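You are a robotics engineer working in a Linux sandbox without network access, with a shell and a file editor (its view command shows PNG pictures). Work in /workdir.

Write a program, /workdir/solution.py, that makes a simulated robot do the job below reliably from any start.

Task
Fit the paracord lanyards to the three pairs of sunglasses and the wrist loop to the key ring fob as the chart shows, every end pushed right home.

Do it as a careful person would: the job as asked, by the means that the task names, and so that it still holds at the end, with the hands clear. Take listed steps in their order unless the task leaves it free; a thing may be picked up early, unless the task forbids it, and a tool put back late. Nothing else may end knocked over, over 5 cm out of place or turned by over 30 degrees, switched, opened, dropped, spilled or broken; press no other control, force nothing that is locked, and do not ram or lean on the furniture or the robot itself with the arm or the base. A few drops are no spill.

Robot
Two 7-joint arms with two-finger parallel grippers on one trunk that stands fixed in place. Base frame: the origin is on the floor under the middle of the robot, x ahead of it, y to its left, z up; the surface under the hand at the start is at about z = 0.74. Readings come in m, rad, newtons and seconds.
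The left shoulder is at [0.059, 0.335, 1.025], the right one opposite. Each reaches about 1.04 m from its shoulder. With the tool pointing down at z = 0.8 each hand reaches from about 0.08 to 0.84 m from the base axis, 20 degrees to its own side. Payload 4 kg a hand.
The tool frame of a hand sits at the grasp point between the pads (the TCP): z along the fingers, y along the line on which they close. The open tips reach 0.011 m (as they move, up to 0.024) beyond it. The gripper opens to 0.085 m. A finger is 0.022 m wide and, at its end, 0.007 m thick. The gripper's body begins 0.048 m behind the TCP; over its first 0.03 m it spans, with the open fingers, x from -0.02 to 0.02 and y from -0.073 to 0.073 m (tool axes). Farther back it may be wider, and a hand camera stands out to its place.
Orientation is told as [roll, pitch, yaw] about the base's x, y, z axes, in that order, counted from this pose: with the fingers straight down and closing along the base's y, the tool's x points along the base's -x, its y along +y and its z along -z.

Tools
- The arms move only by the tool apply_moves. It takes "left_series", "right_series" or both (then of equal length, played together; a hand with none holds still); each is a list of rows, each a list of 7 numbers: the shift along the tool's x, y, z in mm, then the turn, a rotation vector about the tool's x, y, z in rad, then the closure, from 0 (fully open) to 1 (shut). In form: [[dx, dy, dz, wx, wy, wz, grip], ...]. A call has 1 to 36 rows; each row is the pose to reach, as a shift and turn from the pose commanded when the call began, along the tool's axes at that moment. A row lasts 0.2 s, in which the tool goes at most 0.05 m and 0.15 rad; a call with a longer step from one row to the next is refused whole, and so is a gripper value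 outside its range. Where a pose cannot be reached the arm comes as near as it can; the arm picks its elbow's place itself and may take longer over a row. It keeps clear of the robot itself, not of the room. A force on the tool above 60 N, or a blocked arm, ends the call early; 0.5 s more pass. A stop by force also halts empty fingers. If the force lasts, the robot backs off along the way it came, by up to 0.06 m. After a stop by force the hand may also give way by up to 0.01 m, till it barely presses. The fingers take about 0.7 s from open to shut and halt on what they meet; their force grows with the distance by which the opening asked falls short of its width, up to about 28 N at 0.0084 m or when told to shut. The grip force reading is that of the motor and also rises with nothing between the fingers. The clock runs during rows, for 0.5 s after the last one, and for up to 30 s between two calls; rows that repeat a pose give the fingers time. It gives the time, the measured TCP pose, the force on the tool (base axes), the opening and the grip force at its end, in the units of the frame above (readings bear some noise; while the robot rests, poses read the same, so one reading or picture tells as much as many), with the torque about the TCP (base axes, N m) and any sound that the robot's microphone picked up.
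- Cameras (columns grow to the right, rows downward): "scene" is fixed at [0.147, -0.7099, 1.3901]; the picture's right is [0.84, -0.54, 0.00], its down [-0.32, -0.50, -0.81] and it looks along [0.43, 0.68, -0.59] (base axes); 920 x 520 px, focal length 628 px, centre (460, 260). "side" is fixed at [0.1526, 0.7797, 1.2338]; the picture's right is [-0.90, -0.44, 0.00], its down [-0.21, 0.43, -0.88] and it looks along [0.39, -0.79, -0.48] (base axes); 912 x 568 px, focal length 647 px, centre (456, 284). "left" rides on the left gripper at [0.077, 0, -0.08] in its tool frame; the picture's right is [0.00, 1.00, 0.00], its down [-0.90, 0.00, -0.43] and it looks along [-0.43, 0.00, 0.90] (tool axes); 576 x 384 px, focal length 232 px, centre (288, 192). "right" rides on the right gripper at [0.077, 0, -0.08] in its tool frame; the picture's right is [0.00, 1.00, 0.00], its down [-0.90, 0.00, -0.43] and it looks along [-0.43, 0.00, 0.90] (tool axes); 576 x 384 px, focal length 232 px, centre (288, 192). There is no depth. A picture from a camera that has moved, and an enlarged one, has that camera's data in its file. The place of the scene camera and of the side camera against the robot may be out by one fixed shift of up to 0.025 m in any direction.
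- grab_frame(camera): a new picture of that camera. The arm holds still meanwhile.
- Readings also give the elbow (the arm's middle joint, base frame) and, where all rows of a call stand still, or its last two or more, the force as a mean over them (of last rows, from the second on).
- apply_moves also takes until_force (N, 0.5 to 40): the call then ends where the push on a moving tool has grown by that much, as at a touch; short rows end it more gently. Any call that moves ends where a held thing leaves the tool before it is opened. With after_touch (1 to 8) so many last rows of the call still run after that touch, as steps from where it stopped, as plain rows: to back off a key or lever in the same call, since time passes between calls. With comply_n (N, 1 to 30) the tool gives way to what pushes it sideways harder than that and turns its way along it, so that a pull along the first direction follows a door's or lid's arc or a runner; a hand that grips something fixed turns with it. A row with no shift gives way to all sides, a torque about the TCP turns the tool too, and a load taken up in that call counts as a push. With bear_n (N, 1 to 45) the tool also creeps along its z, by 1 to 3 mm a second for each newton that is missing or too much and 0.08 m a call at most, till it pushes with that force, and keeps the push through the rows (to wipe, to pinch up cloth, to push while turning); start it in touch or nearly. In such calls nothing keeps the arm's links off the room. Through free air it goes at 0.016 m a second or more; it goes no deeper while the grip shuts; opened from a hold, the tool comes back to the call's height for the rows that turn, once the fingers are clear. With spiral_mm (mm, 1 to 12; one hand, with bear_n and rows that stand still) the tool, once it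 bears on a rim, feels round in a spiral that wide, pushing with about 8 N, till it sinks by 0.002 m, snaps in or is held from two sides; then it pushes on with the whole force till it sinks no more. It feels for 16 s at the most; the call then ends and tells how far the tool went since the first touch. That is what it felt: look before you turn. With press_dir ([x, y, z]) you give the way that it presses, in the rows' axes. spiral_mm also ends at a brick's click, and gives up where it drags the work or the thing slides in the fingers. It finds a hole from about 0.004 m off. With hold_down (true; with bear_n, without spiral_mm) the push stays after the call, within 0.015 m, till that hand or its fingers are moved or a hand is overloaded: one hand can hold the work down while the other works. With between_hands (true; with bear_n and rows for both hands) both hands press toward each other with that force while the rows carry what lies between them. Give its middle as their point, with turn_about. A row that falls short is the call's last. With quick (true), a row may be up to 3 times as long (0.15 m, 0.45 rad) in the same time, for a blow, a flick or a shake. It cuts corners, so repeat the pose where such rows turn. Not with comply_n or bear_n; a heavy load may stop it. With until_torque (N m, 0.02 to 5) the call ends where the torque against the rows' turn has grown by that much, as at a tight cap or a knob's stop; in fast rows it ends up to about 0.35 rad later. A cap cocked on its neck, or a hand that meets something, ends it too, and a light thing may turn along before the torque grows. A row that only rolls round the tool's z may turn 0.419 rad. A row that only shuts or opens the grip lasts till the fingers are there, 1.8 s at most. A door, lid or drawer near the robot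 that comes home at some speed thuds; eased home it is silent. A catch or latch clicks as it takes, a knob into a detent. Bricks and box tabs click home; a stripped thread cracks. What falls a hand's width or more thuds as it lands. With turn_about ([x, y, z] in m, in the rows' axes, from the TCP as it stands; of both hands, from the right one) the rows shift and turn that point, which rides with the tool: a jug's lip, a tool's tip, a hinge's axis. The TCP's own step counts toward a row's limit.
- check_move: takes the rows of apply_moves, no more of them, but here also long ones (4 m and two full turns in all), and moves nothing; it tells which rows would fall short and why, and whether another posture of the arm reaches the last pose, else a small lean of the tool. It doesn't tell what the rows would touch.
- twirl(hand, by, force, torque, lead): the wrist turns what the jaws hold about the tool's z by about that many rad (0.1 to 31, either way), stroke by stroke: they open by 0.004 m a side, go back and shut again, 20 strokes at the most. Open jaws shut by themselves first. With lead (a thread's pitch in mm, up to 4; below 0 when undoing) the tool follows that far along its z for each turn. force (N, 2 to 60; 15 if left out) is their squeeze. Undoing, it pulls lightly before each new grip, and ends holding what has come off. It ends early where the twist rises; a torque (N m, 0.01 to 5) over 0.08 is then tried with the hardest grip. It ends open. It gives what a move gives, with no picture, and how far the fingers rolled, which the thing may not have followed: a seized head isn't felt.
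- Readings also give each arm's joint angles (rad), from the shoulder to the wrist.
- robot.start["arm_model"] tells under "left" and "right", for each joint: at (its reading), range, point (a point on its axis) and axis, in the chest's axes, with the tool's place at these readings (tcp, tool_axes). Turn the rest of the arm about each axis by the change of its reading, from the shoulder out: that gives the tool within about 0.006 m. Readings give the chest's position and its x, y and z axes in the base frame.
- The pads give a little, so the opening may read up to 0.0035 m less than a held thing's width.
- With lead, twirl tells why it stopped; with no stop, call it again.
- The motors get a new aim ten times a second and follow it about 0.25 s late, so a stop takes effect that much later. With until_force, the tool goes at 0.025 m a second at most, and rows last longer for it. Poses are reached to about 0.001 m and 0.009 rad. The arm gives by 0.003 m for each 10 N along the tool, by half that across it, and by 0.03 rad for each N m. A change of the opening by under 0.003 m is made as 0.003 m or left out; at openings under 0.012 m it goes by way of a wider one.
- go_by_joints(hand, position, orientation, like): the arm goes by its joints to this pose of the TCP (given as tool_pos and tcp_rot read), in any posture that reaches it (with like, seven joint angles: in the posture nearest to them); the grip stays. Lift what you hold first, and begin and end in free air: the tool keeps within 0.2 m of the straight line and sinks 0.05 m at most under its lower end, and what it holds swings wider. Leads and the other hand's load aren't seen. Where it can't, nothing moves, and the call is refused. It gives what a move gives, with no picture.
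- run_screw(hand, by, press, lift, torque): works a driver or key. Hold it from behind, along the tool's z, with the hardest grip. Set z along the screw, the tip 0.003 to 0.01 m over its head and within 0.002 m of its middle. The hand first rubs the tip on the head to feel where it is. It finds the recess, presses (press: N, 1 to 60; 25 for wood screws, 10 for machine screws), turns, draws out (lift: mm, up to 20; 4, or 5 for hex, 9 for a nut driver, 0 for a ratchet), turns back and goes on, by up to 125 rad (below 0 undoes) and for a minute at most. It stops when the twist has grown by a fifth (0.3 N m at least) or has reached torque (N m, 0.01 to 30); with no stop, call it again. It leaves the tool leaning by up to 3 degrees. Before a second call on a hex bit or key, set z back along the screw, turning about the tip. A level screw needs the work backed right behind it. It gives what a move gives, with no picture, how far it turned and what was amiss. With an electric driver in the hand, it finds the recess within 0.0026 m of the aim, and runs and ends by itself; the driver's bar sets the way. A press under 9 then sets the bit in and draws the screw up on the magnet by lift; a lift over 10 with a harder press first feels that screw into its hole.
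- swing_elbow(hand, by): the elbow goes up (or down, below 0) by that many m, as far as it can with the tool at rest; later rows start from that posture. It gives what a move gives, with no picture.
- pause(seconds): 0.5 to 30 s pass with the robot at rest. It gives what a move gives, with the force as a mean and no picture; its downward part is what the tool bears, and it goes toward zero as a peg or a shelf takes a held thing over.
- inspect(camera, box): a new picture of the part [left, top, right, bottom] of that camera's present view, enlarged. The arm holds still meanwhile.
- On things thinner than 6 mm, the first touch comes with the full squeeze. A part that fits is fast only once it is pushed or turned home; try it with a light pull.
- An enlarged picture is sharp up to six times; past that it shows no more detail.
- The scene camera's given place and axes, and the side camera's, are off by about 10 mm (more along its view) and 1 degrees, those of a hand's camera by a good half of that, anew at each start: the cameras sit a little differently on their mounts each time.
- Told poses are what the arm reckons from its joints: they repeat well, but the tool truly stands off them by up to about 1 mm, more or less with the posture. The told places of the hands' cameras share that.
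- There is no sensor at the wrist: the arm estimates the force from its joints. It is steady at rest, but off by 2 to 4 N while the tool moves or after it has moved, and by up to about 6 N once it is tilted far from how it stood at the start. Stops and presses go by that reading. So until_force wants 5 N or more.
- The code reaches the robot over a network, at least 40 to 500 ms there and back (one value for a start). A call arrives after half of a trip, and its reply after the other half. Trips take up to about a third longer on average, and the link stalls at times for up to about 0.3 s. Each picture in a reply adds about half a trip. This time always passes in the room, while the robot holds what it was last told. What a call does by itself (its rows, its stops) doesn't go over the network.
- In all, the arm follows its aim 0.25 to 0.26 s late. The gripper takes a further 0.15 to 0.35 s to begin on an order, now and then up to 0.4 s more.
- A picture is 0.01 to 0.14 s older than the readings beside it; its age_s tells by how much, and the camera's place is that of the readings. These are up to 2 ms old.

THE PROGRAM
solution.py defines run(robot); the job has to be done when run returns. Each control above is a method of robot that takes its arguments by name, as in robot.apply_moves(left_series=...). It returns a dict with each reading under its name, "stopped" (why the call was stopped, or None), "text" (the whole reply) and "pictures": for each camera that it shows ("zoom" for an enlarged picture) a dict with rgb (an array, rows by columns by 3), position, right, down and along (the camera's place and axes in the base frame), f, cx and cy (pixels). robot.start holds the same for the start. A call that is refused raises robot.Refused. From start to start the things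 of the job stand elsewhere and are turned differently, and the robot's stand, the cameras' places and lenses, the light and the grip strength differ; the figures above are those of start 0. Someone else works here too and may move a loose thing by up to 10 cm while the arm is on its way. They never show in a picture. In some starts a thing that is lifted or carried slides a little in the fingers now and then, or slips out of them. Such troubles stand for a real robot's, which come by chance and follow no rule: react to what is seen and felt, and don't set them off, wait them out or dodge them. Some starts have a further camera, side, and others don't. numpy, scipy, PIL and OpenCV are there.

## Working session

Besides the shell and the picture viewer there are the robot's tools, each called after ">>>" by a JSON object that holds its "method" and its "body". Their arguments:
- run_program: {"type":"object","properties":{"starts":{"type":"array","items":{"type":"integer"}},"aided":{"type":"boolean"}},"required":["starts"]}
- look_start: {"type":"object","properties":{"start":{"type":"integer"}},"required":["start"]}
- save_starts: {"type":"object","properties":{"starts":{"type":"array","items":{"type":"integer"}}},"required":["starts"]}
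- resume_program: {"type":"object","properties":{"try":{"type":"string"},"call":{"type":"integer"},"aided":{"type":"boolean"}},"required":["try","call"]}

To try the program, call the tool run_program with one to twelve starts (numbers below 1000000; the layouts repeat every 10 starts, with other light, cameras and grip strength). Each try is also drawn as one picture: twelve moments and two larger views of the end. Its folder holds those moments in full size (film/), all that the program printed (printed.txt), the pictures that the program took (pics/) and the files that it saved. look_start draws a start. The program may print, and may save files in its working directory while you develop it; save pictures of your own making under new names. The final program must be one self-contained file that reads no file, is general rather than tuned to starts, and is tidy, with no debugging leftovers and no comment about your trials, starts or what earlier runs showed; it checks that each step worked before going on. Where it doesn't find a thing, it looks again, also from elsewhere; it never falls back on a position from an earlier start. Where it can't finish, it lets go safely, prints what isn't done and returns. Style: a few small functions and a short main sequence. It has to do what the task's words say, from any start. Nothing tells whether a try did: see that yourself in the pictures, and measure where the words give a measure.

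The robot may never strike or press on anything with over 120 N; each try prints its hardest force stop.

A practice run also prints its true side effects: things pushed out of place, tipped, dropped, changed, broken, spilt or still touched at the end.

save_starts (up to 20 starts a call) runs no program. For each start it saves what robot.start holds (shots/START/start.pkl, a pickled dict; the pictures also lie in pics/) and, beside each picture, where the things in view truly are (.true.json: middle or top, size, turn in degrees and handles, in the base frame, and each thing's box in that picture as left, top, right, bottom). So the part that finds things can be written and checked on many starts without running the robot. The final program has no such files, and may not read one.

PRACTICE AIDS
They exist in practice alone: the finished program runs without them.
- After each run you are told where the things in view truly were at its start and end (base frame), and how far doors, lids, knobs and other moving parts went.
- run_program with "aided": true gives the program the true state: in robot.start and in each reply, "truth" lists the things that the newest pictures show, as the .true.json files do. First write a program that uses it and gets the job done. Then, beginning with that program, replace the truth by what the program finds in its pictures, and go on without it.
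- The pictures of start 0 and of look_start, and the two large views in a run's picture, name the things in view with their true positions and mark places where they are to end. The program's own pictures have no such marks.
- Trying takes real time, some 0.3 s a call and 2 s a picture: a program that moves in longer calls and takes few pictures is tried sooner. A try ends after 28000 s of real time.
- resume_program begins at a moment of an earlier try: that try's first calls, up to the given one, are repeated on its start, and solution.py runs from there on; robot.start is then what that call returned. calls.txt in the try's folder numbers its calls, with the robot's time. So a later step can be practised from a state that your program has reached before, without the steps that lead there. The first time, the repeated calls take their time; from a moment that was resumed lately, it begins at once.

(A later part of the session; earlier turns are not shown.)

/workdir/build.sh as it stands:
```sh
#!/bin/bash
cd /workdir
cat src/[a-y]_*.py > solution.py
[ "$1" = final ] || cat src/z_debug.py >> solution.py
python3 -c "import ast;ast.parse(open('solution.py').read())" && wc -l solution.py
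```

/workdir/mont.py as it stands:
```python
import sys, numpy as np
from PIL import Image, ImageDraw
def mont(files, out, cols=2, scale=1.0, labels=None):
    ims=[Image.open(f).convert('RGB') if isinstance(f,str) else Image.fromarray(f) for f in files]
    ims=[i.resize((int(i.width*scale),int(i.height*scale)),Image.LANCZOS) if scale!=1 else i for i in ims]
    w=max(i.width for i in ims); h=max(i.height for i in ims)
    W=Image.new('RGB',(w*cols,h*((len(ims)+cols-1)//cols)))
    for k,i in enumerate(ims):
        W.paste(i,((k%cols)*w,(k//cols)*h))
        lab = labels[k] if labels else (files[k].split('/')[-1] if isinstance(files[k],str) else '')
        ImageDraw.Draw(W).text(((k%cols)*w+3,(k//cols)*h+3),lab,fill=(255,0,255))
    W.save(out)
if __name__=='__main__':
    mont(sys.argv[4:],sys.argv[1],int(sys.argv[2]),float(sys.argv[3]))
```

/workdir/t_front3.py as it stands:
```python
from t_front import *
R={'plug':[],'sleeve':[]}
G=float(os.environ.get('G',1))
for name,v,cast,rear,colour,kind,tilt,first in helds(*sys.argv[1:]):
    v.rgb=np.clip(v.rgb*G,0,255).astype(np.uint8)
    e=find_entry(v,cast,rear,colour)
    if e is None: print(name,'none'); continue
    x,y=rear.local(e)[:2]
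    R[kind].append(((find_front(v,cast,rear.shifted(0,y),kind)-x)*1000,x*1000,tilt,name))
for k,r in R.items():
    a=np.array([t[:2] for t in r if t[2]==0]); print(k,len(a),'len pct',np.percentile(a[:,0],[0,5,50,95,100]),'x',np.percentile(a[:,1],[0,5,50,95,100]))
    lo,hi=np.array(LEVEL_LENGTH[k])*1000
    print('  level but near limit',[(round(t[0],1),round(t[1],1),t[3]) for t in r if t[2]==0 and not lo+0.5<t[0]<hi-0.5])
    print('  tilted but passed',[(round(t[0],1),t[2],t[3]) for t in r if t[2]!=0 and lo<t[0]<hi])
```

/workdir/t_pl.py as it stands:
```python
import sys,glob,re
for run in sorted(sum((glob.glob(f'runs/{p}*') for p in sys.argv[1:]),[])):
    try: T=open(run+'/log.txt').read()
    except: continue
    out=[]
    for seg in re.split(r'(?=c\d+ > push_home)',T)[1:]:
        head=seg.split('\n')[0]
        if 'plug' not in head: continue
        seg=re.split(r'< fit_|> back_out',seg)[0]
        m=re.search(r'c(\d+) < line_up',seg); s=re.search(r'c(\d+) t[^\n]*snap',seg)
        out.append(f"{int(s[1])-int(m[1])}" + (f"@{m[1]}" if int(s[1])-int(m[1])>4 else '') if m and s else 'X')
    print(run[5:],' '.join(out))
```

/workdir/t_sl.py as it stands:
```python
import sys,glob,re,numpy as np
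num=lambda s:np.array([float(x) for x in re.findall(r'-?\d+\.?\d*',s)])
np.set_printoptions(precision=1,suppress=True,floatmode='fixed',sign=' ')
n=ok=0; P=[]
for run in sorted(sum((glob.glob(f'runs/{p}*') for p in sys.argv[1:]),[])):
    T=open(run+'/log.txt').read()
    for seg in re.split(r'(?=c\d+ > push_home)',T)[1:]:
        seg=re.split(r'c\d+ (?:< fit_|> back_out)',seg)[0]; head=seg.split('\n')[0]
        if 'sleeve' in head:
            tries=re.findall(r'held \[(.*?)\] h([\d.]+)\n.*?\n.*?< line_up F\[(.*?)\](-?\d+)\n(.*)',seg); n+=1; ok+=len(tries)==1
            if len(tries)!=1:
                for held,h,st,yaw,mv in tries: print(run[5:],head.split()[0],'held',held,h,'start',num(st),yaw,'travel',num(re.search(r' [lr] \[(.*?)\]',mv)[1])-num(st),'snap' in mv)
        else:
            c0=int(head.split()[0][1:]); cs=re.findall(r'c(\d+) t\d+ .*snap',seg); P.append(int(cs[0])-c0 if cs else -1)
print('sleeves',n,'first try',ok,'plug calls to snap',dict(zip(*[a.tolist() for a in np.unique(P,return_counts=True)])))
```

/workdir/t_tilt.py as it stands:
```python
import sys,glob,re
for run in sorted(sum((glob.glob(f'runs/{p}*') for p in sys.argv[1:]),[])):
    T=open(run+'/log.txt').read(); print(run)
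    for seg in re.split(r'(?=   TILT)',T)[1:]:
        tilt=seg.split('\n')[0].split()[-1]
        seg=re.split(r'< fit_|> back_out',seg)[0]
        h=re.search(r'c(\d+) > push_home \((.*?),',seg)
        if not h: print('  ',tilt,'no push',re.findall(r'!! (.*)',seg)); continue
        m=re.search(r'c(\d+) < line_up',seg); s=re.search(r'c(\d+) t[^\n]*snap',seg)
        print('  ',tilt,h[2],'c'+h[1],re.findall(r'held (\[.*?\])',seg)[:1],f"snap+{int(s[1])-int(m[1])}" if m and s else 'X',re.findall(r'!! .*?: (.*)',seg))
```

>>> {"method": "run_program", "body": {"starts": [201,204,207]}}

```text
start 201: the program ran to its end; ended at 1287 s after 671 calls; force stops 0; side effects: none; picture: runs/052_start201/film.png
truly, at the start (base frame, m): orange lanyard cord middle [0.554, 0.288, 0.743]; orange cord sleeve middle [0.705, 0.282, 0.746], turned -91.0 degrees; orange cord plug middle [0.405, 0.29, 0.746], turned -91.0 degrees; orange lanyard cord middle [0.659, 0.164, 0.744]; orange cord plug middle [0.52, 0.182, 0.746], turned -103.0 degrees; orange cord sleeve middle [0.795, 0.132, 0.746], turned -96.0 degrees; blue lanyard cord middle [0.554, 0.239, 0.743]; blue cord sleeve middle [0.704, 0.25, 0.746], turned -86.0 degrees; blue cord plug middle [0.405, 0.231, 0.746], turned -86.0 degrees; blue lanyard cord middle [0.641, 0.154, 0.743]; blue cord plug middle [0.493, 0.147, 0.746], turned -88.0 degrees; blue cord sleeve middle [0.791, 0.16, 0.746], turned -87.0 degrees; green lanyard cord middle [0.701, -0.418, 0.746]; green cord sleeve middle [0.799, -0.378, 0.746], turned -91.0 degrees; green cord plug middle [0.707, -0.406, 0.747], turned 25.0 degrees; green lanyard cord middle [0.551, -0.406, 0.743]
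truly, at the end (base frame, m): orange lanyard cord middle [0.446, 0.101, 0.751]; orange cord sleeve middle [0.517, 0.119, 0.78], turned -86.0 degrees; orange cord plug middle [0.521, 0.074, 0.76], turned 90.0 degrees; orange lanyard cord middle [0.453, 0.035, 0.751]; orange cord plug middle [0.521, 0.049, 0.76], turned 90.0 degrees; orange cord sleeve middle [0.513, 0.007, 0.78], turned -93.0 degrees; blue lanyard cord middle [0.447, -0.104, 0.751]; blue cord sleeve middle [0.511, -0.139, 0.78], turned -94.0 degrees; blue cord plug middle [0.521, -0.099, 0.76], turned 90.0 degrees; blue lanyard cord middle [0.449, -0.062, 0.754]; blue cord plug middle [0.521, -0.074, 0.76], turned -89.0 degrees; blue cord sleeve middle [0.519, -0.028, 0.779], turned -93.0 degrees; green lanyard cord middle [0.447, -0.274, 0.751]; green cord sleeve middle [0.518, -0.292, 0.779], turned -89.0 degrees; green cord plug middle [0.521, -0.247, 0.76], turned 100.0 degrees; green lanyard cord middle [0.451, -0.203, 0.751]
left hand: the left blue sleeve has slid in the fingers
left hand: the left blue plug has slid in the fingers
left hand: the left orange plug has slid in the fingers
right hand: the right green sleeve has slid in the fingers
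right hand: the right yellow plug has slid in the fingers
All ends are home.

start 204: the program ran to its end; ended at 1504 s after 912 calls; force stops 0; side effects: none; picture: runs/052_start204/film.png
truly, at the start (base frame, m): orange lanyard cord middle [0.493, 0.44, 0.744]; orange cord sleeve middle [0.606, 0.458, 0.746], turned 156.0 degrees; orange cord plug middle [0.403, 0.444, 0.746], turned 163.0 degrees; orange lanyard cord middle [0.439, 0.434, 0.744]; orange cord plug middle [0.393, 0.414, 0.746], turned 3.0 degrees; orange cord sleeve middle [0.454, 0.327, 0.746], turned -145.0 degrees; blue lanyard cord middle [0.593, 0.395, 0.743]; blue cord sleeve middle [0.722, 0.448, 0.746], turned -74.0 degrees; blue cord plug middle [0.458, 0.352, 0.746], turned -65.0 degrees; blue lanyard cord middle [0.527, 0.294, 0.743]; blue cord plug middle [0.378, 0.292, 0.746], turned -90.0 degrees; blue cord sleeve middle [0.678, 0.294, 0.746], turned -90.0 degrees; green lanyard cord middle [0.45, -0.228, 0.743]; green cord sleeve middle [0.598, -0.256, 0.746], turned -101.0 degrees; green cord plug middle [0.304, -0.199, 0.746], turned -101.0 degrees; green lanyard cord middle [0.523, -0.299, 0.743]
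truly, at the end (base frame, m): orange lanyard cord middle [0.351, 0.266, 0.753]; orange cord sleeve middle [0.418, 0.27, 0.78], turned 101.0 degrees; orange cord plug middle [0.421, 0.224, 0.76], turned -90.0 degrees; orange lanyard cord middle [0.344, 0.182, 0.752]; orange cord plug middle [0.421, 0.199, 0.76], turned 90.0 degrees; orange cord sleeve middle [0.412, 0.159, 0.78], turned 136.0 degrees; blue lanyard cord middle [0.354, 0.117, 0.75]; blue cord sleeve middle [0.418, 0.121, 0.779], turned -92.0 degrees; blue cord plug middle [0.421, 0.076, 0.76], turned -90.0 degrees; blue lanyard cord middle [0.346, 0.044, 0.752]; blue cord plug middle [0.42, 0.051, 0.76], turned -107.0 degrees; blue cord sleeve middle [0.413, 0.009, 0.78], turned -84.0 degrees; green lanyard cord middle [0.348, -0.07, 0.751]; green cord sleeve middle [0.412, -0.032, 0.78], turned -85.0 degrees; green cord plug middle [0.421, -0.072, 0.76], turned 89.0 degrees; green lanyard cord middle [0.353, -0.129, 0.752]
left hand: the right blue plug has slid in the fingers
left hand: the right blue sleeve has slid in the fingers
left hand: the left blue sleeve has slid in the fingers
left hand: the right orange plug has slid in the fingers
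left hand: the left orange plug has slid in the fingers
left hand: the left orange plug has slid in the fingers
left hand: the left orange sleeve has slid in the fingers
right hand: the left green plug has slid in the fingers
right hand: the left green sleeve has slid in the fingers
right hand: the left green plug has slid in the fingers
right hand: the right green plug has slid in the fingers
All ends are home.

start 207: the program ran to its end; ended at 1372 s after 805 calls; force stops 0; side effects: none; picture: runs/052_start207/film.png
truly, at the start (base frame, m): orange lanyard cord middle [0.682, 0.333, 0.743]; orange cord sleeve middle [0.833, 0.334, 0.746], turned -89.0 degrees; orange cord plug middle [0.533, 0.328, 0.746], turned -89.0 degrees; orange lanyard cord middle [0.717, 0.269, 0.743]; orange cord plug middle [0.568, 0.269, 0.746], turned -91.0 degrees; orange cord sleeve middle [0.867, 0.266, 0.746], turned -91.0 degrees; blue lanyard cord middle [0.668, 0.249, 0.743]; blue cord sleeve middle [0.818, 0.25, 0.746], turned -90.0 degrees; blue cord plug middle [0.519, 0.25, 0.746], turned -90.0 degrees; blue lanyard cord middle [0.682, 0.203, 0.743]; blue cord plug middle [0.533, 0.207, 0.746], turned -92.0 degrees; blue cord sleeve middle [0.833, 0.197, 0.746], turned -92.0 degrees; green lanyard cord middle [0.707, -0.33, 0.743]; green cord sleeve middle [0.858, -0.332, 0.746], turned -91.0 degrees; green cord plug middle [0.558, -0.327, 0.746], turned -91.0 degrees; green lanyard cord middle [0.641, -0.429, 0.743]
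truly, at the end (base frame, m): orange lanyard cord middle [0.547, 0.146, 0.751]; orange cord sleeve middle [0.617, 0.168, 0.78], turned -58.0 degrees; orange cord plug middle [0.621, 0.123, 0.76], turned 90.0 degrees; orange lanyard cord middle [0.544, 0.072, 0.751]; orange cord plug middle [0.621, 0.098, 0.76], turned 90.0 degrees; orange cord sleeve middle [0.613, 0.056, 0.78], turned -98.0 degrees; blue lanyard cord middle [0.545, 0.002, 0.752]; blue cord sleeve middle [0.616, 0.019, 0.78], turned -72.0 degrees; blue cord plug middle [0.621, -0.025, 0.76], turned 91.0 degrees; blue lanyard cord middle [0.554, -0.062, 0.751]; blue cord plug middle [0.621, -0.05, 0.76], turned 91.0 degrees; blue cord sleeve middle [0.614, -0.093, 0.78], turned 168.0 degrees; green lanyard cord middle [0.551, -0.157, 0.755]; green cord sleeve middle [0.609, -0.136, 0.78], turned -71.0 degrees; green cord plug middle [0.621, -0.172, 0.76], turned 89.0 degrees; green lanyard cord middle [0.551, -0.243, 0.752]
left hand: the right orange plug has slid in the fingers
left hand: the right orange plug has slid in the fingers
left hand: the left orange plug has slid in the fingers
left hand: the left orange sleeve has slid in the fingers
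right hand: the left green plug has slid in the fingers
right hand: the left green sleeve has slid in the fingers
right hand: the right green sleeve has slid in the fingers
right hand: the left yellow plug has slid in the fingers
right hand: the right yellow plug has slid in the fingers
All ends are home.
```

```bash
cd /workdir; python3 t_tilt.py 052; python3 t_front3.py 052 | sed 's/np.float64//g'; python3 mont.py v/m.png 1 1.0 runs/052_*/end.jpg
```

```text
runs/052_start201
   0.05 right blue sleeve c54 ['[-1.5  0.1]'] snap+1 []
   0.05 right blue plug c72 ['[ 2.4 -0.5]'] snap+4 []
   0.24 left blue sleeve c136 [] X ['the left blue sleeve has slid in the fingers']
   0.07 left blue plug c172 [] X ['the left blue plug has slid in the fingers']
   0.0 left blue plug c208 ['[ 0.7 -0.3]'] snap+4 []
   -0.05 left blue sleeve c229 ['[1.5 0. ]'] snap+9 []
   0.0 right orange plug c268 ['[ 0.9 -0.1]'] snap+4 []
   0.07 right orange sleeve c289 ['[-0.6  0.2]'] snap+1 []
   -0.14 left orange plug c322 [] X ['the left orange plug has slid in the fingers']
   0.0 left orange plug c362 ['[ 1.7 -0.3]'] snap+4 []
   0.0 left orange sleeve c383 ['[ 0.5 -0. ]'] snap+1 []
   0.0 left green plug c442 ['[-0.7  0.7]'] snap+4 []
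   0.0 left green sleeve c463 ['[0.1 0.8]'] snap+1 []
   0.0 right green plug c530 ['[-0.9  0.5]'] snap+4 []
   0.24 right green sleeve c551 [] X ['the right green sleeve has slid in the fingers']
   0.0 right green sleeve c574 ['[0.7 0.9]'] snap+1 []
   0.07 left yellow plug c607 ['[0.  0.7]'] snap+4 []
   0.24 right yellow plug c628 [] X ['the right yellow plug has slid in the fingers']
   0.0 right yellow plug c651 ['[0.  0.8]'] snap+4 []
runs/052_start204
   -0.14 right blue plug c55 [] X ['the right blue plug has slid in the fingers']
   0.16 right blue sleeve c93 [] X ['the right blue sleeve has slid in the fingers']
   0.0 right blue sleeve c129 ['[-0.7 -0.6]'] snap+1 []
   0.07 right blue plug c147 ['[-1.3 -0.8]'] snap+4 []
   -0.05 left blue sleeve c210 [] X ['the left blue sleeve has slid in the fingers']
   0.0 left blue plug c246 ['[ 0.8 -0.7]'] snap+4 []
   0.0 left blue sleeve c267 ['[-0.7 -0.6]'] snap+1 []
   0.0 right orange sleeve c328 ['[-0.6 -0.2]'] snap+1 []
   0.16 right orange plug c362 [] X ['the right orange plug has slid in the fingers']
   0.0 right orange plug c385 ['[-2.4 -0.2]'] snap+4 []
   0.24 left orange plug c421 [] X ['the left orange plug has slid in the fingers']
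   0.0 left orange plug c461 [] X ['the left orange plug has slid in the fingers']
   0.0 left orange plug c501 ['[-0.6 -0.5]'] snap+4 []
   0.24 left orange sleeve c522 [] X ['the left orange sleeve has slid in the fingers']
   0.0 left orange sleeve c545 ['[-0.6 -0.6]'] snap+1 []
   0.24 left green plug c615 [] X ['the left green plug has slid in the fingers']
   0.24 left green sleeve c653 [] X ['the left green sleeve has slid in the fingers']
   0.0 left green sleeve c689 ['[-1.7 -0.7]'] snap+1 []
   0.07 left green plug c707 [] X ['the left green plug has slid in the fingers']
   0.0 left green plug c730 ['[-1.3 -0.7]'] snap+4 []
   0.0 right green sleeve c794 ['[-1.9 -0.3]'] snap+1 []
   -0.14 right green plug c812 [] X ['the right green plug has slid in the fingers']
   0.0 right green plug c835 ['[-2.1 -1.2]'] snap+4 []
   0.0 left yellow plug c871 ['[ 0.6 -1. ]'] snap+4 []
   0.0 right yellow plug c892 ['[-1.  -0.8]'] snap+4 []
runs/052_start207
   0.0 right blue plug c55 ['[ 0.6 -0.4]'] snap+4 []
   0.05 right blue sleeve c76 ['[ 0.7 -0.2]'] snap+1 []
   0.05 left blue plug c109 ['[ 1.4 -0.9]'] snap+4 []
   0.0 left blue sleeve c130 ['[ 1.1 -0.8]'] snap+1 []
   -0.14 right orange plug c163 [] X ['the right orange plug has slid in the fingers']
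   0.0 right orange sleeve c201 ['[ 0.2 -0.6]'] snap+1 []
   -0.14 right orange plug c219 [] X ['the right orange plug has slid in the fingers']
   0.0 right orange plug c242 ['[ 0.5 -0.5]'] snap+4 []
   0.05 left orange plug c278 [] X ['the left orange plug has slid in the fingers']
   0.0 left orange plug c318 ['[ 0.3 -0.5]'] snap+4 []
   -0.14 left orange sleeve c339 [] X ['the left orange sleeve has slid in the fingers']
   0.0 left orange sleeve c362 ['[ 0.1 -0.3]'] snap+1 []
   0.16 left green plug c454 [] X ['the left green plug has slid in the fingers']
   0.24 left green sleeve c492 [] X ['the left green sleeve has slid in the fingers']
   0.0 left green sleeve c528 ['[0.1 0.3]'] snap+1 []
   -0.05 left green plug c548 ['[0.9 0.4]'] snap+4 []
   -0.05 right green plug c616 ['[0.1 0.2]'] snap+4 []
   0.16 right green sleeve c637 [] X ['the right green sleeve has slid in the fingers']
   0.0 right green sleeve c660 ['[0.7 0.4]'] snap+9 []
   0.16 left yellow plug c701 [] X ['the left yellow plug has slid in the fingers']
   0.0 left yellow plug c741 ['[0.9 0.5]'] snap+4 []
   0.24 right yellow plug c762 [] X ['the right yellow plug has slid in the fingers']
   0.0 right yellow plug c785 ['[ 0.7 -0.2]'] snap+4 []
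plug 19 len pct [29.8 29.9 30.5 31.2 33.1] x [-2.7 -2.4  0.2  0.9  1.6]
  level but near limit [((33.1), (-2.7), '204:463')]
  tilted but passed [((32.0), 0.07, '201:609'), ((31.7), 0.07, '204:149'), ((31.8), 0.05, '207:111'), ((29.6), -0.05, '207:552'), ((29.3), -0.05, '207:618')]
sleeve 15 len pct [31.4 31.5 32.1 32.9 33.3] x [-1.9 -1.8  0.1  1.1  1.3]
  level but near limit []
  tilted but passed [((33.1), 0.05, '201:56'), ((31.1), -0.05, '201:231'), ((31.1), -0.05, '201:239'), ((34.0), 0.07, '201:291'), ((32.9), 0.05, '207:78')]
```

View /workdir/v/m.png

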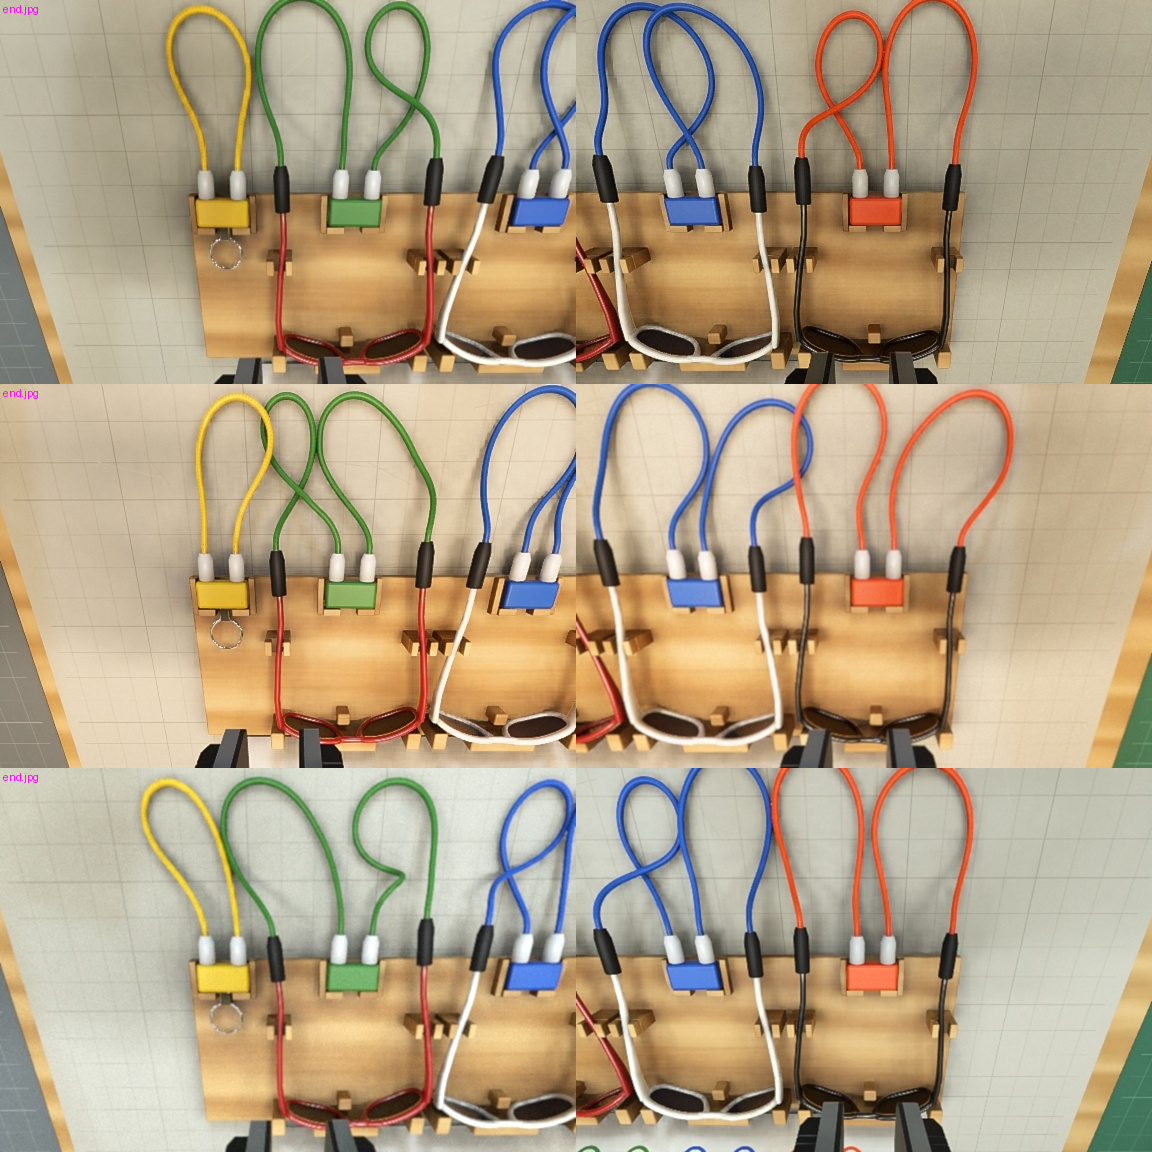

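```bash
cd /workdir && python3 mont.py v/m.png 2 1.0 runs/052_start204/h463.jpg runs/052_start204/h503.jpg; ./build.sh
```

```text
1234 solution.py
```

View /workdir/v/m.png

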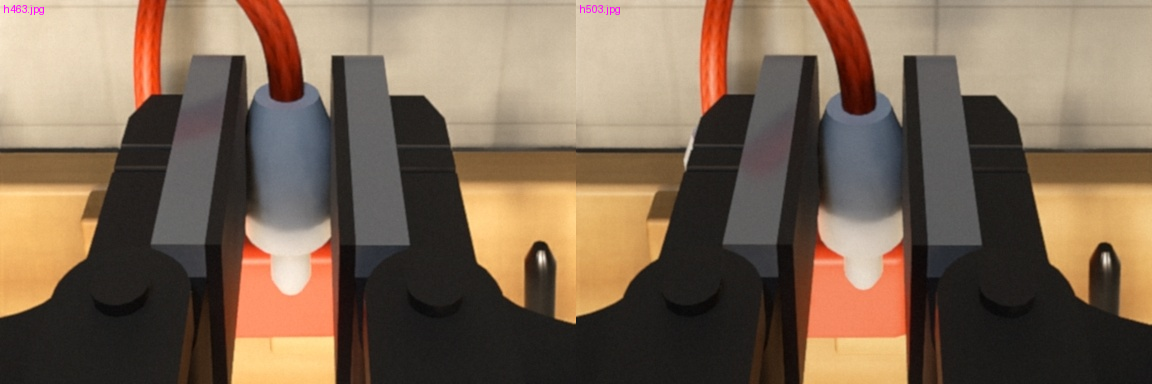

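>>> {"method": "run_program", "body": {"starts": [220,221,222,223,224,225,226,227,228,229]}}

```text
start 220: the program ran to its end; ended at 756 s after 463 calls; force stops 0; side effects: none; picture: runs/053_start220/film.png
truly, at the start (base frame, m): orange lanyard cord middle [0.497, 0.394, 0.743]; orange cord sleeve middle [0.648, 0.386, 0.746], turned -92.0 degrees; orange cord plug middle [0.348, 0.399, 0.746], turned -93.0 degrees; orange lanyard cord middle [0.618, 0.25, 0.744]; orange cord plug middle [0.478, 0.285, 0.746], turned -125.0 degrees; orange cord sleeve middle [0.763, 0.213, 0.746], turned -104.0 degrees; blue lanyard cord middle [0.449, 0.262, 0.747]; blue cord sleeve middle [0.554, 0.27, 0.746], turned -76.0 degrees; blue cord plug middle [0.43, 0.199, 0.746], turned 36.0 degrees; blue lanyard cord middle [0.521, 0.285, 0.743]; blue cord plug middle [0.424, 0.255, 0.746], turned -55.0 degrees; blue cord sleeve middle [0.625, 0.292, 0.746], turned -86.0 degrees; green lanyard cord middle [0.492, -0.301, 0.743]; green cord sleeve middle [0.642, -0.304, 0.746], turned -92.0 degrees; green cord plug middle [0.343, -0.296, 0.746], turned -92.0 degrees; green lanyard cord middle [0.594, -0.369, 0.743]
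truly, at the end (base frame, m): orange lanyard cord middle [0.395, 0.202, 0.751]; orange cord sleeve middle [0.466, 0.218, 0.779], turned 99.0 degrees; orange cord plug middle [0.471, 0.174, 0.76], turned 90.0 degrees; orange lanyard cord middle [0.404, 0.137, 0.751]; orange cord plug middle [0.471, 0.149, 0.76], turned 90.0 degrees; orange cord sleeve middle [0.465, 0.106, 0.78], turned 89.0 degrees; blue lanyard cord middle [0.402, -0.013, 0.751]; blue cord sleeve middle [0.463, -0.041, 0.78], turned -92.0 degrees; blue cord plug middle [0.471, 0.0, 0.76], turned 91.0 degrees; blue lanyard cord middle [0.396, 0.05, 0.751]; blue cord plug middle [0.471, 0.025, 0.76], turned 91.0 degrees; blue cord sleeve middle [0.467, 0.071, 0.78], turned -91.0 degrees; green lanyard cord middle [0.421, -0.135, 0.751]; green cord sleeve middle [0.465, -0.079, 0.78], turned -27.0 degrees; green cord plug middle [0.471, -0.121, 0.76], turned 89.0 degrees; green lanyard cord middle [0.394, -0.167, 0.753]
All ends are home.

start 221: the program ran to its end; ended at 990 s after 486 calls; force stops 0; side effects: none; picture: runs/053_start221/film.png
truly, at the start (base frame, m): orange lanyard cord middle [0.555, 0.288, 0.743]; orange cord sleeve middle [0.705, 0.282, 0.746], turned -91.0 degrees; orange cord plug middle [0.405, 0.29, 0.746], turned -91.0 degrees; orange lanyard cord middle [0.659, 0.164, 0.744]; orange cord plug middle [0.52, 0.182, 0.746], turned -103.0 degrees; orange cord sleeve middle [0.795, 0.132, 0.746], turned -96.0 degrees; blue lanyard cord middle [0.554, 0.239, 0.743]; blue cord sleeve middle [0.704, 0.25, 0.746], turned -86.0 degrees; blue cord plug middle [0.406, 0.231, 0.746], turned -86.0 degrees; blue lanyard cord middle [0.641, 0.154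, 0.743]; blue cord plug middle [0.493, 0.147, 0.746], turned -88.0 degrees; blue cord sleeve middle [0.791, 0.16, 0.746], turned -87.0 degrees; green lanyard cord middle [0.701, -0.418, 0.746]; green cord sleeve middle [0.798, -0.379, 0.746], turned -91.0 degrees; green cord plug middle [0.707, -0.406, 0.747], turned 25.0 degrees; green lanyard cord middle [0.551, -0.407, 0.743]
truly, at the end (base frame, m): orange lanyard cord middle [0.446, 0.101, 0.751]; orange cord sleeve middle [0.517, 0.118, 0.78], turned -84.0 degrees; orange cord plug middle [0.521, 0.073, 0.76], turned 91.0 degrees; orange lanyard cord middle [0.455, 0.037, 0.751]; orange cord plug middle [0.521, 0.048, 0.76], turned 91.0 degrees; orange cord sleeve middle [0.513, 0.006, 0.78], turned 87.0 degrees; blue lanyard cord middle [0.449, -0.111, 0.752]; blue cord sleeve middle [0.516, -0.144, 0.78], turned -90.0 degrees; blue cord plug middle [0.521, -0.1, 0.76], turned 90.0 degrees; blue lanyard cord middle [0.454, -0.039, 0.752]; blue cord plug middle [0.521, -0.075, 0.76], turned -89.0 degrees; blue cord sleeve middle [0.515, -0.032, 0.78], turned -90.0 degrees; green lanyard cord middle [0.446, -0.273, 0.751]; green cord sleeve middle [0.518, -0.293, 0.779], turned -88.0 degrees; green cord plug middle [0.521, -0.248, 0.76], turned -91.0 degrees; green lanyard cord middle [0.451, -0.21, 0.752]
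All ends are home.

start 222: the program ran to its end; ended at 753 s after 436 calls; force stops 0; side effects: none; picture: runs/053_start222/film.png
truly, at the start (base frame, m): orange lanyard cord middle [0.556, 0.392, 0.743]; orange cord sleeve middle [0.707, 0.383, 0.746], turned -92.0 degrees; orange cord plug middle [0.407, 0.395, 0.746], turned -92.0 degrees; orange lanyard cord middle [0.633, 0.244, 0.743]; orange cord plug middle [0.484, 0.246, 0.746], turned -91.0 degrees; orange cord sleeve middle [0.784, 0.241, 0.746], turned -91.0 degrees; blue lanyard cord middle [0.555, 0.335, 0.743]; blue cord sleeve middle [0.704, 0.313, 0.746], turned -99.0 degrees; blue cord plug middle [0.408, 0.359, 0.746], turned -99.0 degrees; blue lanyard cord middle [0.623, 0.275, 0.743]; blue cord plug middle [0.474, 0.274, 0.746], turned -90.0 degrees; blue cord sleeve middle [0.773, 0.275, 0.746], turned -90.0 degrees; green lanyard cord middle [0.599, -0.287, 0.743]; green cord sleeve middle [0.75, -0.294, 0.746], turned -93.0 degrees; green cord plug middle [0.45, -0.279, 0.746], turned -93.0 degrees; green lanyard cord middle [0.541, -0.315, 0.743]
truly, at the end (base frame, m): orange lanyard cord middle [0.446, 0.201, 0.751]; orange cord sleeve middle [0.518, 0.219, 0.78], turned -46.0 degrees; orange cord plug middle [0.521, 0.173, 0.76], turned 91.0 degrees; orange lanyard cord middle [0.453, 0.137, 0.751]; orange cord plug middle [0.521, 0.148, 0.76], turned 91.0 degrees; orange cord sleeve middle [0.513, 0.107, 0.78], turned -140.0 degrees; blue lanyard cord middle [0.446, 0.054, 0.752]; blue cord sleeve middle [0.517, 0.071, 0.78], turned -72.0 degrees; blue cord plug middle [0.521, 0.025, 0.76], turned 91.0 degrees; blue lanyard cord middle [0.454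, -0.01, 0.751]; blue cord plug middle [0.521, 0.0, 0.76], turned 91.0 degrees; blue cord sleeve middle [0.513, -0.041, 0.78], turned -89.0 degrees; green lanyard cord middle [0.451, -0.1, 0.751]; green cord sleeve middle [0.512, -0.081, 0.78], turned 96.0 degrees; green cord plug middle [0.521, -0.122, 0.76], turned 89.0 degrees; green lanyard cord middle [0.451, -0.185, 0.751]
All ends are home.

start 223: the program ran to its end; ended at 855 s after 462 calls; force stops 0; side effects: none; picture: runs/053_start223/film.png
truly, at the start (base frame, m): orange lanyard cord middle [0.601, 0.336, 0.743]; orange cord sleeve middle [0.749, 0.344, 0.746], turned -95.0 degrees; orange cord plug middle [0.452, 0.329, 0.746], turned -86.0 degrees; orange lanyard cord middle [0.502, 0.382, 0.743]; orange cord plug middle [0.353, 0.385, 0.746], turned -91.0 degrees; orange cord sleeve middle [0.652, 0.379, 0.746], turned -90.0 degrees; blue lanyard cord middle [0.536, 0.358, 0.744]; blue cord sleeve middle [0.658, 0.403, 0.749], turned 4.0 degrees; blue cord plug middle [0.389, 0.349, 0.746], turned -78.0 degrees; blue lanyard cord middle [0.538, 0.292, 0.743]; blue cord plug middle [0.389, 0.292, 0.746], turned -90.0 degrees; blue cord sleeve middle [0.688, 0.29, 0.746], turned -90.0 degrees; green lanyard cord middle [0.515, -0.248, 0.743]; green cord sleeve middle [0.665, -0.257, 0.746], turned -94.0 degrees; green cord plug middle [0.366, -0.237, 0.746], turned -94.0 degrees; green lanyard cord middle [0.641, -0.291, 0.743]
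truly, at the end (base frame, m): orange lanyard cord middle [0.396, 0.247, 0.753]; orange cord sleeve middle [0.468, 0.269, 0.78], turned -77.0 degrees; orange cord plug middle [0.471, 0.223, 0.76], turned 91.0 degrees; orange lanyard cord middle [0.402, 0.197, 0.751]; orange cord plug middle [0.471, 0.198, 0.76], turned 96.0 degrees; orange cord sleeve middle [0.463, 0.157, 0.78], turned -93.0 degrees; blue lanyard cord middle [0.396, 0.104, 0.752]; blue cord sleeve middle [0.468, 0.121, 0.78], turned 86.0 degrees; blue cord plug middle [0.471, 0.075, 0.76], turned 91.0 degrees; blue lanyard cord middle [0.406, 0.041, 0.751]; blue cord plug middle [0.471, 0.05, 0.76], turned 91.0 degrees; blue cord sleeve middle [0.463, 0.01, 0.78], turned 88.0 degrees; green lanyard cord middle [0.402, -0.064, 0.75]; green cord sleeve middle [0.463, -0.031, 0.78], turned 91.0 degrees; green cord plug middle [0.471, -0.072, 0.76], turned 90.0 degrees; green lanyard cord middle [0.396, -0.126, 0.752]
All ends are home.

start 224: the program ran to its end; ended at 852 s after 489 calls; force stops 0; side effects: none; picture: runs/053_start224/film.png
truly, at the start (base frame, m): orange lanyard cord middle [0.493, 0.44, 0.744]; orange cord sleeve middle [0.606, 0.458, 0.746], turned 156.0 degrees; orange cord plug middle [0.403, 0.444, 0.746], turned 163.0 degrees; orange lanyard cord middle [0.439, 0.434, 0.744]; orange cord plug middle [0.393, 0.414, 0.746], turned 3.0 degrees; orange cord sleeve middle [0.454, 0.327, 0.746], turned -145.0 degrees; blue lanyard cord middle [0.593, 0.395, 0.743]; blue cord sleeve middle [0.722, 0.448, 0.746], turned -74.0 degrees; blue cord plug middle [0.458, 0.352, 0.746], turned -65.0 degrees; blue lanyard cord middle [0.527, 0.294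, 0.743]; blue cord plug middle [0.378, 0.292, 0.746], turned -90.0 degrees; blue cord sleeve middle [0.678, 0.294, 0.746], turned -90.0 degrees; green lanyard cord middle [0.45, -0.228, 0.743]; green cord sleeve middle [0.598, -0.256, 0.746], turned -101.0 degrees; green cord plug middle [0.304, -0.199, 0.746], turned -101.0 degrees; green lanyard cord middle [0.523, -0.299, 0.743]
truly, at the end (base frame, m): orange lanyard cord middle [0.348, 0.247, 0.751]; orange cord sleeve middle [0.42, 0.275, 0.779], turned -98.0 degrees; orange cord plug middle [0.421, 0.223, 0.76], turned 91.0 degrees; orange lanyard cord middle [0.341, 0.174, 0.752]; orange cord plug middle [0.421, 0.198, 0.76], turned 91.0 degrees; orange cord sleeve middle [0.407, 0.164, 0.78], turned -98.0 degrees; blue lanyard cord middle [0.345, 0.102, 0.752]; blue cord sleeve middle [0.417, 0.12, 0.78], turned -91.0 degrees; blue cord plug middle [0.421, 0.075, 0.76], turned 91.0 degrees; blue lanyard cord middle [0.355, 0.04, 0.751]; blue cord plug middle [0.421, 0.05, 0.76], turned 92.0 degrees; blue cord sleeve middle [0.413, 0.008, 0.78], turned 174.0 degrees; green lanyard cord middle [0.351, -0.043, 0.751]; green cord sleeve middle [0.413, -0.031, 0.78], turned 22.0 degrees; green cord plug middle [0.421, -0.072, 0.76], turned 89.0 degrees; green lanyard cord middle [0.347, -0.106, 0.753]
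All ends are home.

start 225: the program ran to its end; ended at 1119 s after 531 calls; force stops 0; side effects: none; picture: runs/053_start225/film.png
truly, at the start (base frame, m): orange lanyard cord middle [0.685, 0.345, 0.743]; orange cord sleeve middle [0.836, 0.35, 0.746], turned -87.0 degrees; orange cord plug middle [0.537, 0.335, 0.746], turned -87.0 degrees; orange lanyard cord middle [0.768, 0.278, 0.743]; orange cord plug middle [0.621, 0.303, 0.746], turned -100.0 degrees; orange cord sleeve middle [0.916, 0.25, 0.746], turned -100.0 degrees; blue lanyard cord middle [0.699, 0.242, 0.743]; blue cord sleeve middle [0.85, 0.243, 0.746], turned -90.0 degrees; blue cord plug middle [0.55, 0.244, 0.746], turned -90.0 degrees; blue lanyard cord middle [0.672, 0.202, 0.743]; blue cord plug middle [0.524, 0.213, 0.746], turned -94.0 degrees; blue cord sleeve middle [0.822, 0.19, 0.746], turned -94.0 degrees; green lanyard cord middle [0.84, -0.351, 0.744]; green cord sleeve middle [0.883, -0.44, 0.746], turned -107.0 degrees; green cord plug middle [0.932, -0.297, 0.746], turned 84.0 degrees; green lanyard cord middle [0.691, -0.366, 0.743]
truly, at the end (base frame, m): orange lanyard cord middle [0.546, 0.148, 0.752]; orange cord sleeve middle [0.618, 0.169, 0.779], turned -156.0 degrees; orange cord plug middle [0.621, 0.124, 0.76], turned 90.0 degrees; orange lanyard cord middle [0.554, 0.088, 0.751]; orange cord plug middle [0.621, 0.099, 0.76], turned 90.0 degrees; orange cord sleeve middle [0.612, 0.058, 0.78], turned 90.0 degrees; blue lanyard cord middle [0.544, -0.003, 0.751]; blue cord sleeve middle [0.614, 0.017, 0.78], turned 87.0 degrees; blue cord plug middle [0.621, -0.025, 0.76], turned 91.0 degrees; blue lanyard cord middle [0.56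, -0.107, 0.752]; blue cord plug middle [0.621, -0.05, 0.76], turned 91.0 degrees; blue cord sleeve middle [0.617, -0.095, 0.779], turned -124.0 degrees; green lanyard cord middle [0.557, -0.229, 0.762]; green cord sleeve middle [0.62, -0.247, 0.779], turned -85.0 degrees; green cord plug middle [0.621, -0.198, 0.76], turned -94.0 degrees; green lanyard cord middle [0.549, -0.161, 0.753]
left hand: the right blue plug has slid in the fingers
All ends are home.

start 226: the program ran to its end; ended at 851 s after 496 calls; force stops 0; side effects: none; picture: runs/053_start226/film.png
truly, at the start (base frame, m): orange lanyard cord middle [0.736, 0.337, 0.743]; orange cord sleeve middle [0.887, 0.332, 0.746], turned -91.0 degrees; orange cord plug middle [0.587, 0.337, 0.746], turned -91.0 degrees; orange lanyard cord middle [0.665, 0.403, 0.743]; orange cord plug middle [0.516, 0.402, 0.746], turned -90.0 degrees; orange cord sleeve middle [0.816, 0.403, 0.746], turned -90.0 degrees; blue lanyard cord middle [0.612, 0.378, 0.743]; blue cord sleeve middle [0.762, 0.365, 0.746], turned -96.0 degrees; blue cord plug middle [0.464, 0.395, 0.746], turned -96.0 degrees; blue lanyard cord middle [0.67, 0.311, 0.743]; blue cord plug middle [0.521, 0.315, 0.746], turned -92.0 degrees; blue cord sleeve middle [0.82, 0.304, 0.746], turned -92.0 degrees; green lanyard cord middle [0.657, -0.299, 0.743]; green cord sleeve middle [0.797, -0.352, 0.746], turned -111.0 degrees; green cord plug middle [0.518, -0.245, 0.746], turned -111.0 degrees; green lanyard cord middle [0.676, -0.301, 0.743]
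truly, at the end (base frame, m): orange lanyard cord middle [0.505, 0.187, 0.751]; orange cord sleeve middle [0.562, 0.158, 0.78], turned 85.0 degrees; orange cord plug middle [0.571, 0.198, 0.76], turned 91.0 degrees; orange lanyard cord middle [0.498, 0.234, 0.753]; orange cord plug middle [0.571, 0.223, 0.76], turned 91.0 degrees; orange cord sleeve middle [0.568, 0.27, 0.78], turned -39.0 degrees; blue lanyard cord middle [0.496, 0.102, 0.752]; blue cord sleeve middle [0.568, 0.121, 0.78], turned -69.0 degrees; blue cord plug middle [0.571, 0.076, 0.76], turned 90.0 degrees; blue lanyard cord middle [0.503, 0.039, 0.751]; blue cord plug middle [0.572, 0.051, 0.76], turned 90.0 degrees; blue cord sleeve middle [0.563, 0.009, 0.78], turned -168.0 degrees; green lanyard cord middle [0.496, -0.043, 0.751]; green cord sleeve middle [0.563, -0.031, 0.78], turned -86.0 degrees; green cord plug middle [0.571, -0.072, 0.76], turned 89.0 degrees; green lanyard cord middle [0.496, -0.12, 0.752]
right hand: the left green plug has slid in the fingers
All ends are home.

start 227: the program ran to its end; ended at 843 s after 516 calls; force stops 0; side effects: none; picture: runs/053_start227/film.png
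truly, at the start (base frame, m): orange lanyard cord middle [0.682, 0.334, 0.743]; orange cord sleeve middle [0.833, 0.334, 0.746], turned -89.0 degrees; orange cord plug middle [0.533, 0.329, 0.746], turned -89.0 degrees; orange lanyard cord middle [0.717, 0.269, 0.743]; orange cord plug middle [0.568, 0.27, 0.746], turned -91.0 degrees; orange cord sleeve middle [0.867, 0.266, 0.746], turned -91.0 degrees; blue lanyard cord middle [0.668, 0.249, 0.743]; blue cord sleeve middle [0.818, 0.25, 0.746], turned -90.0 degrees; blue cord plug middle [0.519, 0.25, 0.746], turned -90.0 degrees; blue lanyard cord middle [0.682, 0.204, 0.743]; blue cord plug middle [0.533, 0.208, 0.746], turned -92.0 degrees; blue cord sleeve middle [0.833, 0.198, 0.746], turned -92.0 degrees; green lanyard cord middle [0.707, -0.33, 0.743]; green cord sleeve middle [0.858, -0.332, 0.746], turned -91.0 degrees; green cord plug middle [0.558, -0.327, 0.746], turned -91.0 degrees; green lanyard cord middle [0.641, -0.428, 0.743]
truly, at the end (base frame, m): orange lanyard cord middle [0.548, 0.151, 0.751]; orange cord sleeve middle [0.62, 0.173, 0.779], turned 126.0 degrees; orange cord plug middle [0.621, 0.123, 0.76], turned 91.0 degrees; orange lanyard cord middle [0.55, 0.08, 0.751]; orange cord plug middle [0.621, 0.098, 0.76], turned 91.0 degrees; orange cord sleeve middle [0.61, 0.062, 0.78], turned -105.0 degrees; blue lanyard cord middle [0.545, 0.003, 0.752]; blue cord sleeve middle [0.616, 0.019, 0.78], turned -28.0 degrees; blue cord plug middle [0.621, -0.024, 0.76], turned 90.0 degrees; blue lanyard cord middle [0.555, -0.061, 0.751]; blue cord plug middle [0.621, -0.049, 0.76], turned 90.0 degrees; blue cord sleeve middle [0.615, -0.093, 0.78], turned -115.0 degrees; green lanyard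 cord middle [0.563, -0.179, 0.751]; green cord sleeve middle [0.613, -0.13, 0.78], turned -86.0 degrees; green cord plug middle [0.621, -0.172, 0.76], turned 90.0 degrees; green lanyard cord middle [0.545, -0.224, 0.754]
right hand: the end is not between the fingers
All ends are home.

start 228: the program ran to its end; ended at 937 s after 456 calls; force stops 0; side effects: none; picture: runs/053_start228/film.png
truly, at the start (base frame, m): orange lanyard cord middle [0.692, 0.412, 0.748]; orange cord sleeve middle [0.794, 0.306, 0.749], turned 22.0 degrees; orange cord plug middle [0.566, 0.485, 0.746], turned -100.0 degrees; orange lanyard cord middle [0.773, 0.462, 0.743]; orange cord plug middle [0.627, 0.45, 0.746], turned -85.0 degrees; orange cord sleeve middle [0.918, 0.483, 0.746], turned -84.0 degrees; blue lanyard cord middle [0.645, 0.422, 0.743]; blue cord sleeve middle [0.795, 0.413, 0.746], turned -94.0 degrees; blue cord plug middle [0.496, 0.434, 0.746], turned -94.0 degrees; blue lanyard cord middle [0.73, 0.377, 0.743]; blue cord plug middle [0.581, 0.377, 0.746], turned -91.0 degrees; blue cord sleeve middle [0.88, 0.374, 0.746], turned -91.0 degrees; green lanyard cord middle [0.678, -0.19, 0.743]; green cord sleeve middle [0.829, -0.195, 0.746], turned -92.0 degrees; green cord plug middle [0.53, -0.183, 0.746], turned -92.0 degrees; green lanyard cord middle [0.708, -0.266, 0.744]
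truly, at the end (base frame, m): orange lanyard cord middle [0.554, 0.239, 0.75]; orange cord sleeve middle [0.612, 0.208, 0.78], turned 90.0 degrees; orange cord plug middle [0.621, 0.248, 0.76], turned 90.0 degrees; orange lanyard cord middle [0.547, 0.298, 0.752]; orange cord plug middle [0.621, 0.273, 0.76], turned 90.0 degrees; orange cord sleeve middle [0.618, 0.319, 0.78], turned -84.0 degrees; blue lanyard cord middle [0.546, 0.153, 0.752]; blue cord sleeve middle [0.617, 0.171, 0.78], turned -49.0 degrees; blue cord plug middle [0.621, 0.126, 0.76], turned 90.0 degrees; blue lanyard cord middle [0.554, 0.09, 0.751]; blue cord plug middle [0.621, 0.101, 0.76], turned 90.0 degrees; blue cord sleeve middle [0.613, 0.059, 0.78], turned -98.0 degrees; green lanyard cord middle [0.553, -0.006, 0.751]; green cord sleeve middle [0.613, 0.02, 0.78], turned 90.0 degrees; green cord plug middle [0.621, -0.022, 0.76], turned 89.0 degrees; green lanyard cord middle [0.546, -0.072, 0.752]
right hand: the left green sleeve has slid in the fingers
All ends are home.

start 229: the program ran to its end; ended at 847 s after 454 calls; force stops 0; side effects: none; picture: runs/053_start229/film.png
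truly, at the start (base frame, m): orange lanyard cord middle [0.603, 0.33, 0.743]; orange cord sleeve middle [0.753, 0.319, 0.746], turned -93.0 degrees; orange cord plug middle [0.454, 0.336, 0.746], turned -93.0 degrees; orange lanyard cord middle [0.624, 0.291, 0.743]; orange cord plug middle [0.475, 0.305, 0.746], turned -96.0 degrees; orange cord sleeve middle [0.773, 0.274, 0.746], turned -96.0 degrees; blue lanyard cord middle [0.667, 0.238, 0.744]; blue cord sleeve middle [0.807, 0.213, 0.746], turned -95.0 degrees; blue cord plug middle [0.531, 0.246, 0.746], turned -89.0 degrees; blue lanyard cord middle [0.61, 0.224, 0.743]; blue cord plug middle [0.462, 0.214, 0.746], turned -87.0 degrees; blue cord sleeve middle [0.759, 0.232, 0.746], turned -85.0 degrees; green lanyard cord middle [0.61, -0.382, 0.747]; green cord sleeve middle [0.697, -0.375, 0.746], turned -82.0 degrees; green cord plug middle [0.505, -0.363, 0.746], turned -94.0 degrees; green lanyard cord middle [0.543, -0.359, 0.743]
truly, at the end (base frame, m): orange lanyard cord middle [0.445, 0.148, 0.752]; orange cord sleeve middle [0.518, 0.169, 0.78], turned -37.0 degrees; orange cord plug middle [0.52, 0.123, 0.76], turned 90.0 degrees; orange lanyard cord middle [0.453, 0.084, 0.751]; orange cord plug middle [0.521, 0.098, 0.76], turned 90.0 degrees; orange cord sleeve middle [0.512, 0.057, 0.78], turned 103.0 degrees; blue lanyard cord middle [0.445, 0.003, 0.752]; blue cord sleeve middle [0.517, 0.02, 0.779], turned -136.0 degrees; blue cord plug middle [0.521, -0.025, 0.76], turned 91.0 degrees; blue lanyard cord middle [0.454, -0.061, 0.751]; blue cord plug middle [0.521, -0.05, 0.76], turned 91.0 degrees; blue cord sleeve middle [0.513, -0.091, 0.78], turned 92.0 degrees; green lanyard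 cord middle [0.445, -0.218, 0.753]; green cord sleeve middle [0.518, -0.243, 0.78], turned -101.0 degrees; green cord plug middle [0.521, -0.197, 0.76], turned 89.0 degrees; green lanyard cord middle [0.462, -0.169, 0.751]
All ends are home.
```

```bash
cd /workdir; python3 t_pl.py 053; python3 t_sl.py 053 | tail -5; python3 t_front3.py 053 | sed 's/np.float64//g'; python3 mont.py v/m.png 2 0.85 runs/053_*/end.jpg
```

```text
053_start220 4 4 4 4 4 4 4 4
053_start221 4 4 4 4 4 4 4 4
053_start222 4 4 4 4 4 4 4 4
053_start223 4 4 4 4 4 4 4 4
053_start224 4 4 4 4 4 4 4 4
053_start225 X 4 4 4 4 4 4 4 4
053_start226 4 4 4 4 X 4 4 4 4
053_start227 4 4 4 4 4 4 4 4
053_start228 4 4 4 4 4 4 4 4
053_start229 4 4 4 4 4 4 4 4
053_start227 c230 held -2.3  0.7 19.5 start [-37.1 198.3  59.9] 0 travel [25.5 -0.7 -0.2] False
053_start227 c230 held -2.5  0.5 19.5 start [-26.7 211.5  61.1] -5 travel [20.3 -2.1 -1.7] True
053_start227 c331 held -0.9 -0.1 19.0 start [-33.3 -92.5  59.4] 0 travel [10.7  2.2 -4.1] False
053_start227 c331 held -0.9  0.4 19.0 start [-30.5 -89.3  60.6] -1 travel [23.2  2.5 -1.9] True
sleeves 61 first try 56 plug calls to snap {-1: 2, 7: 80}
plug 82 len pct [29.3 29.6 30.3 31.5 32.2] x [-5.5 -2.1  0.2  2.2  3.4]
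  level but near limit [((29.4), (1.4), '221:72'), ((29.3), (0.5), '221:152'), ((31.6), (-0.2), '222:56'), ((32.2), (2.2), '225:56'), ((29.3), (-0.3), '227:56'), ((29.3), (-1.3), '227:212'), ((31.6), (-2.8), '228:290'), ((31.6), (-1.4), '228:368'), ((31.6), (-1.8), '229:56')]
  tilted but passed []
sleeve 66 len pct [31.1 31.3 32.2 33.5 34.6] x [-2.7 -2.1 -0.1  1.8  2. ]
  level but near limit [((34.6), (-1.0), '228:314')]
  tilted but passed []
```

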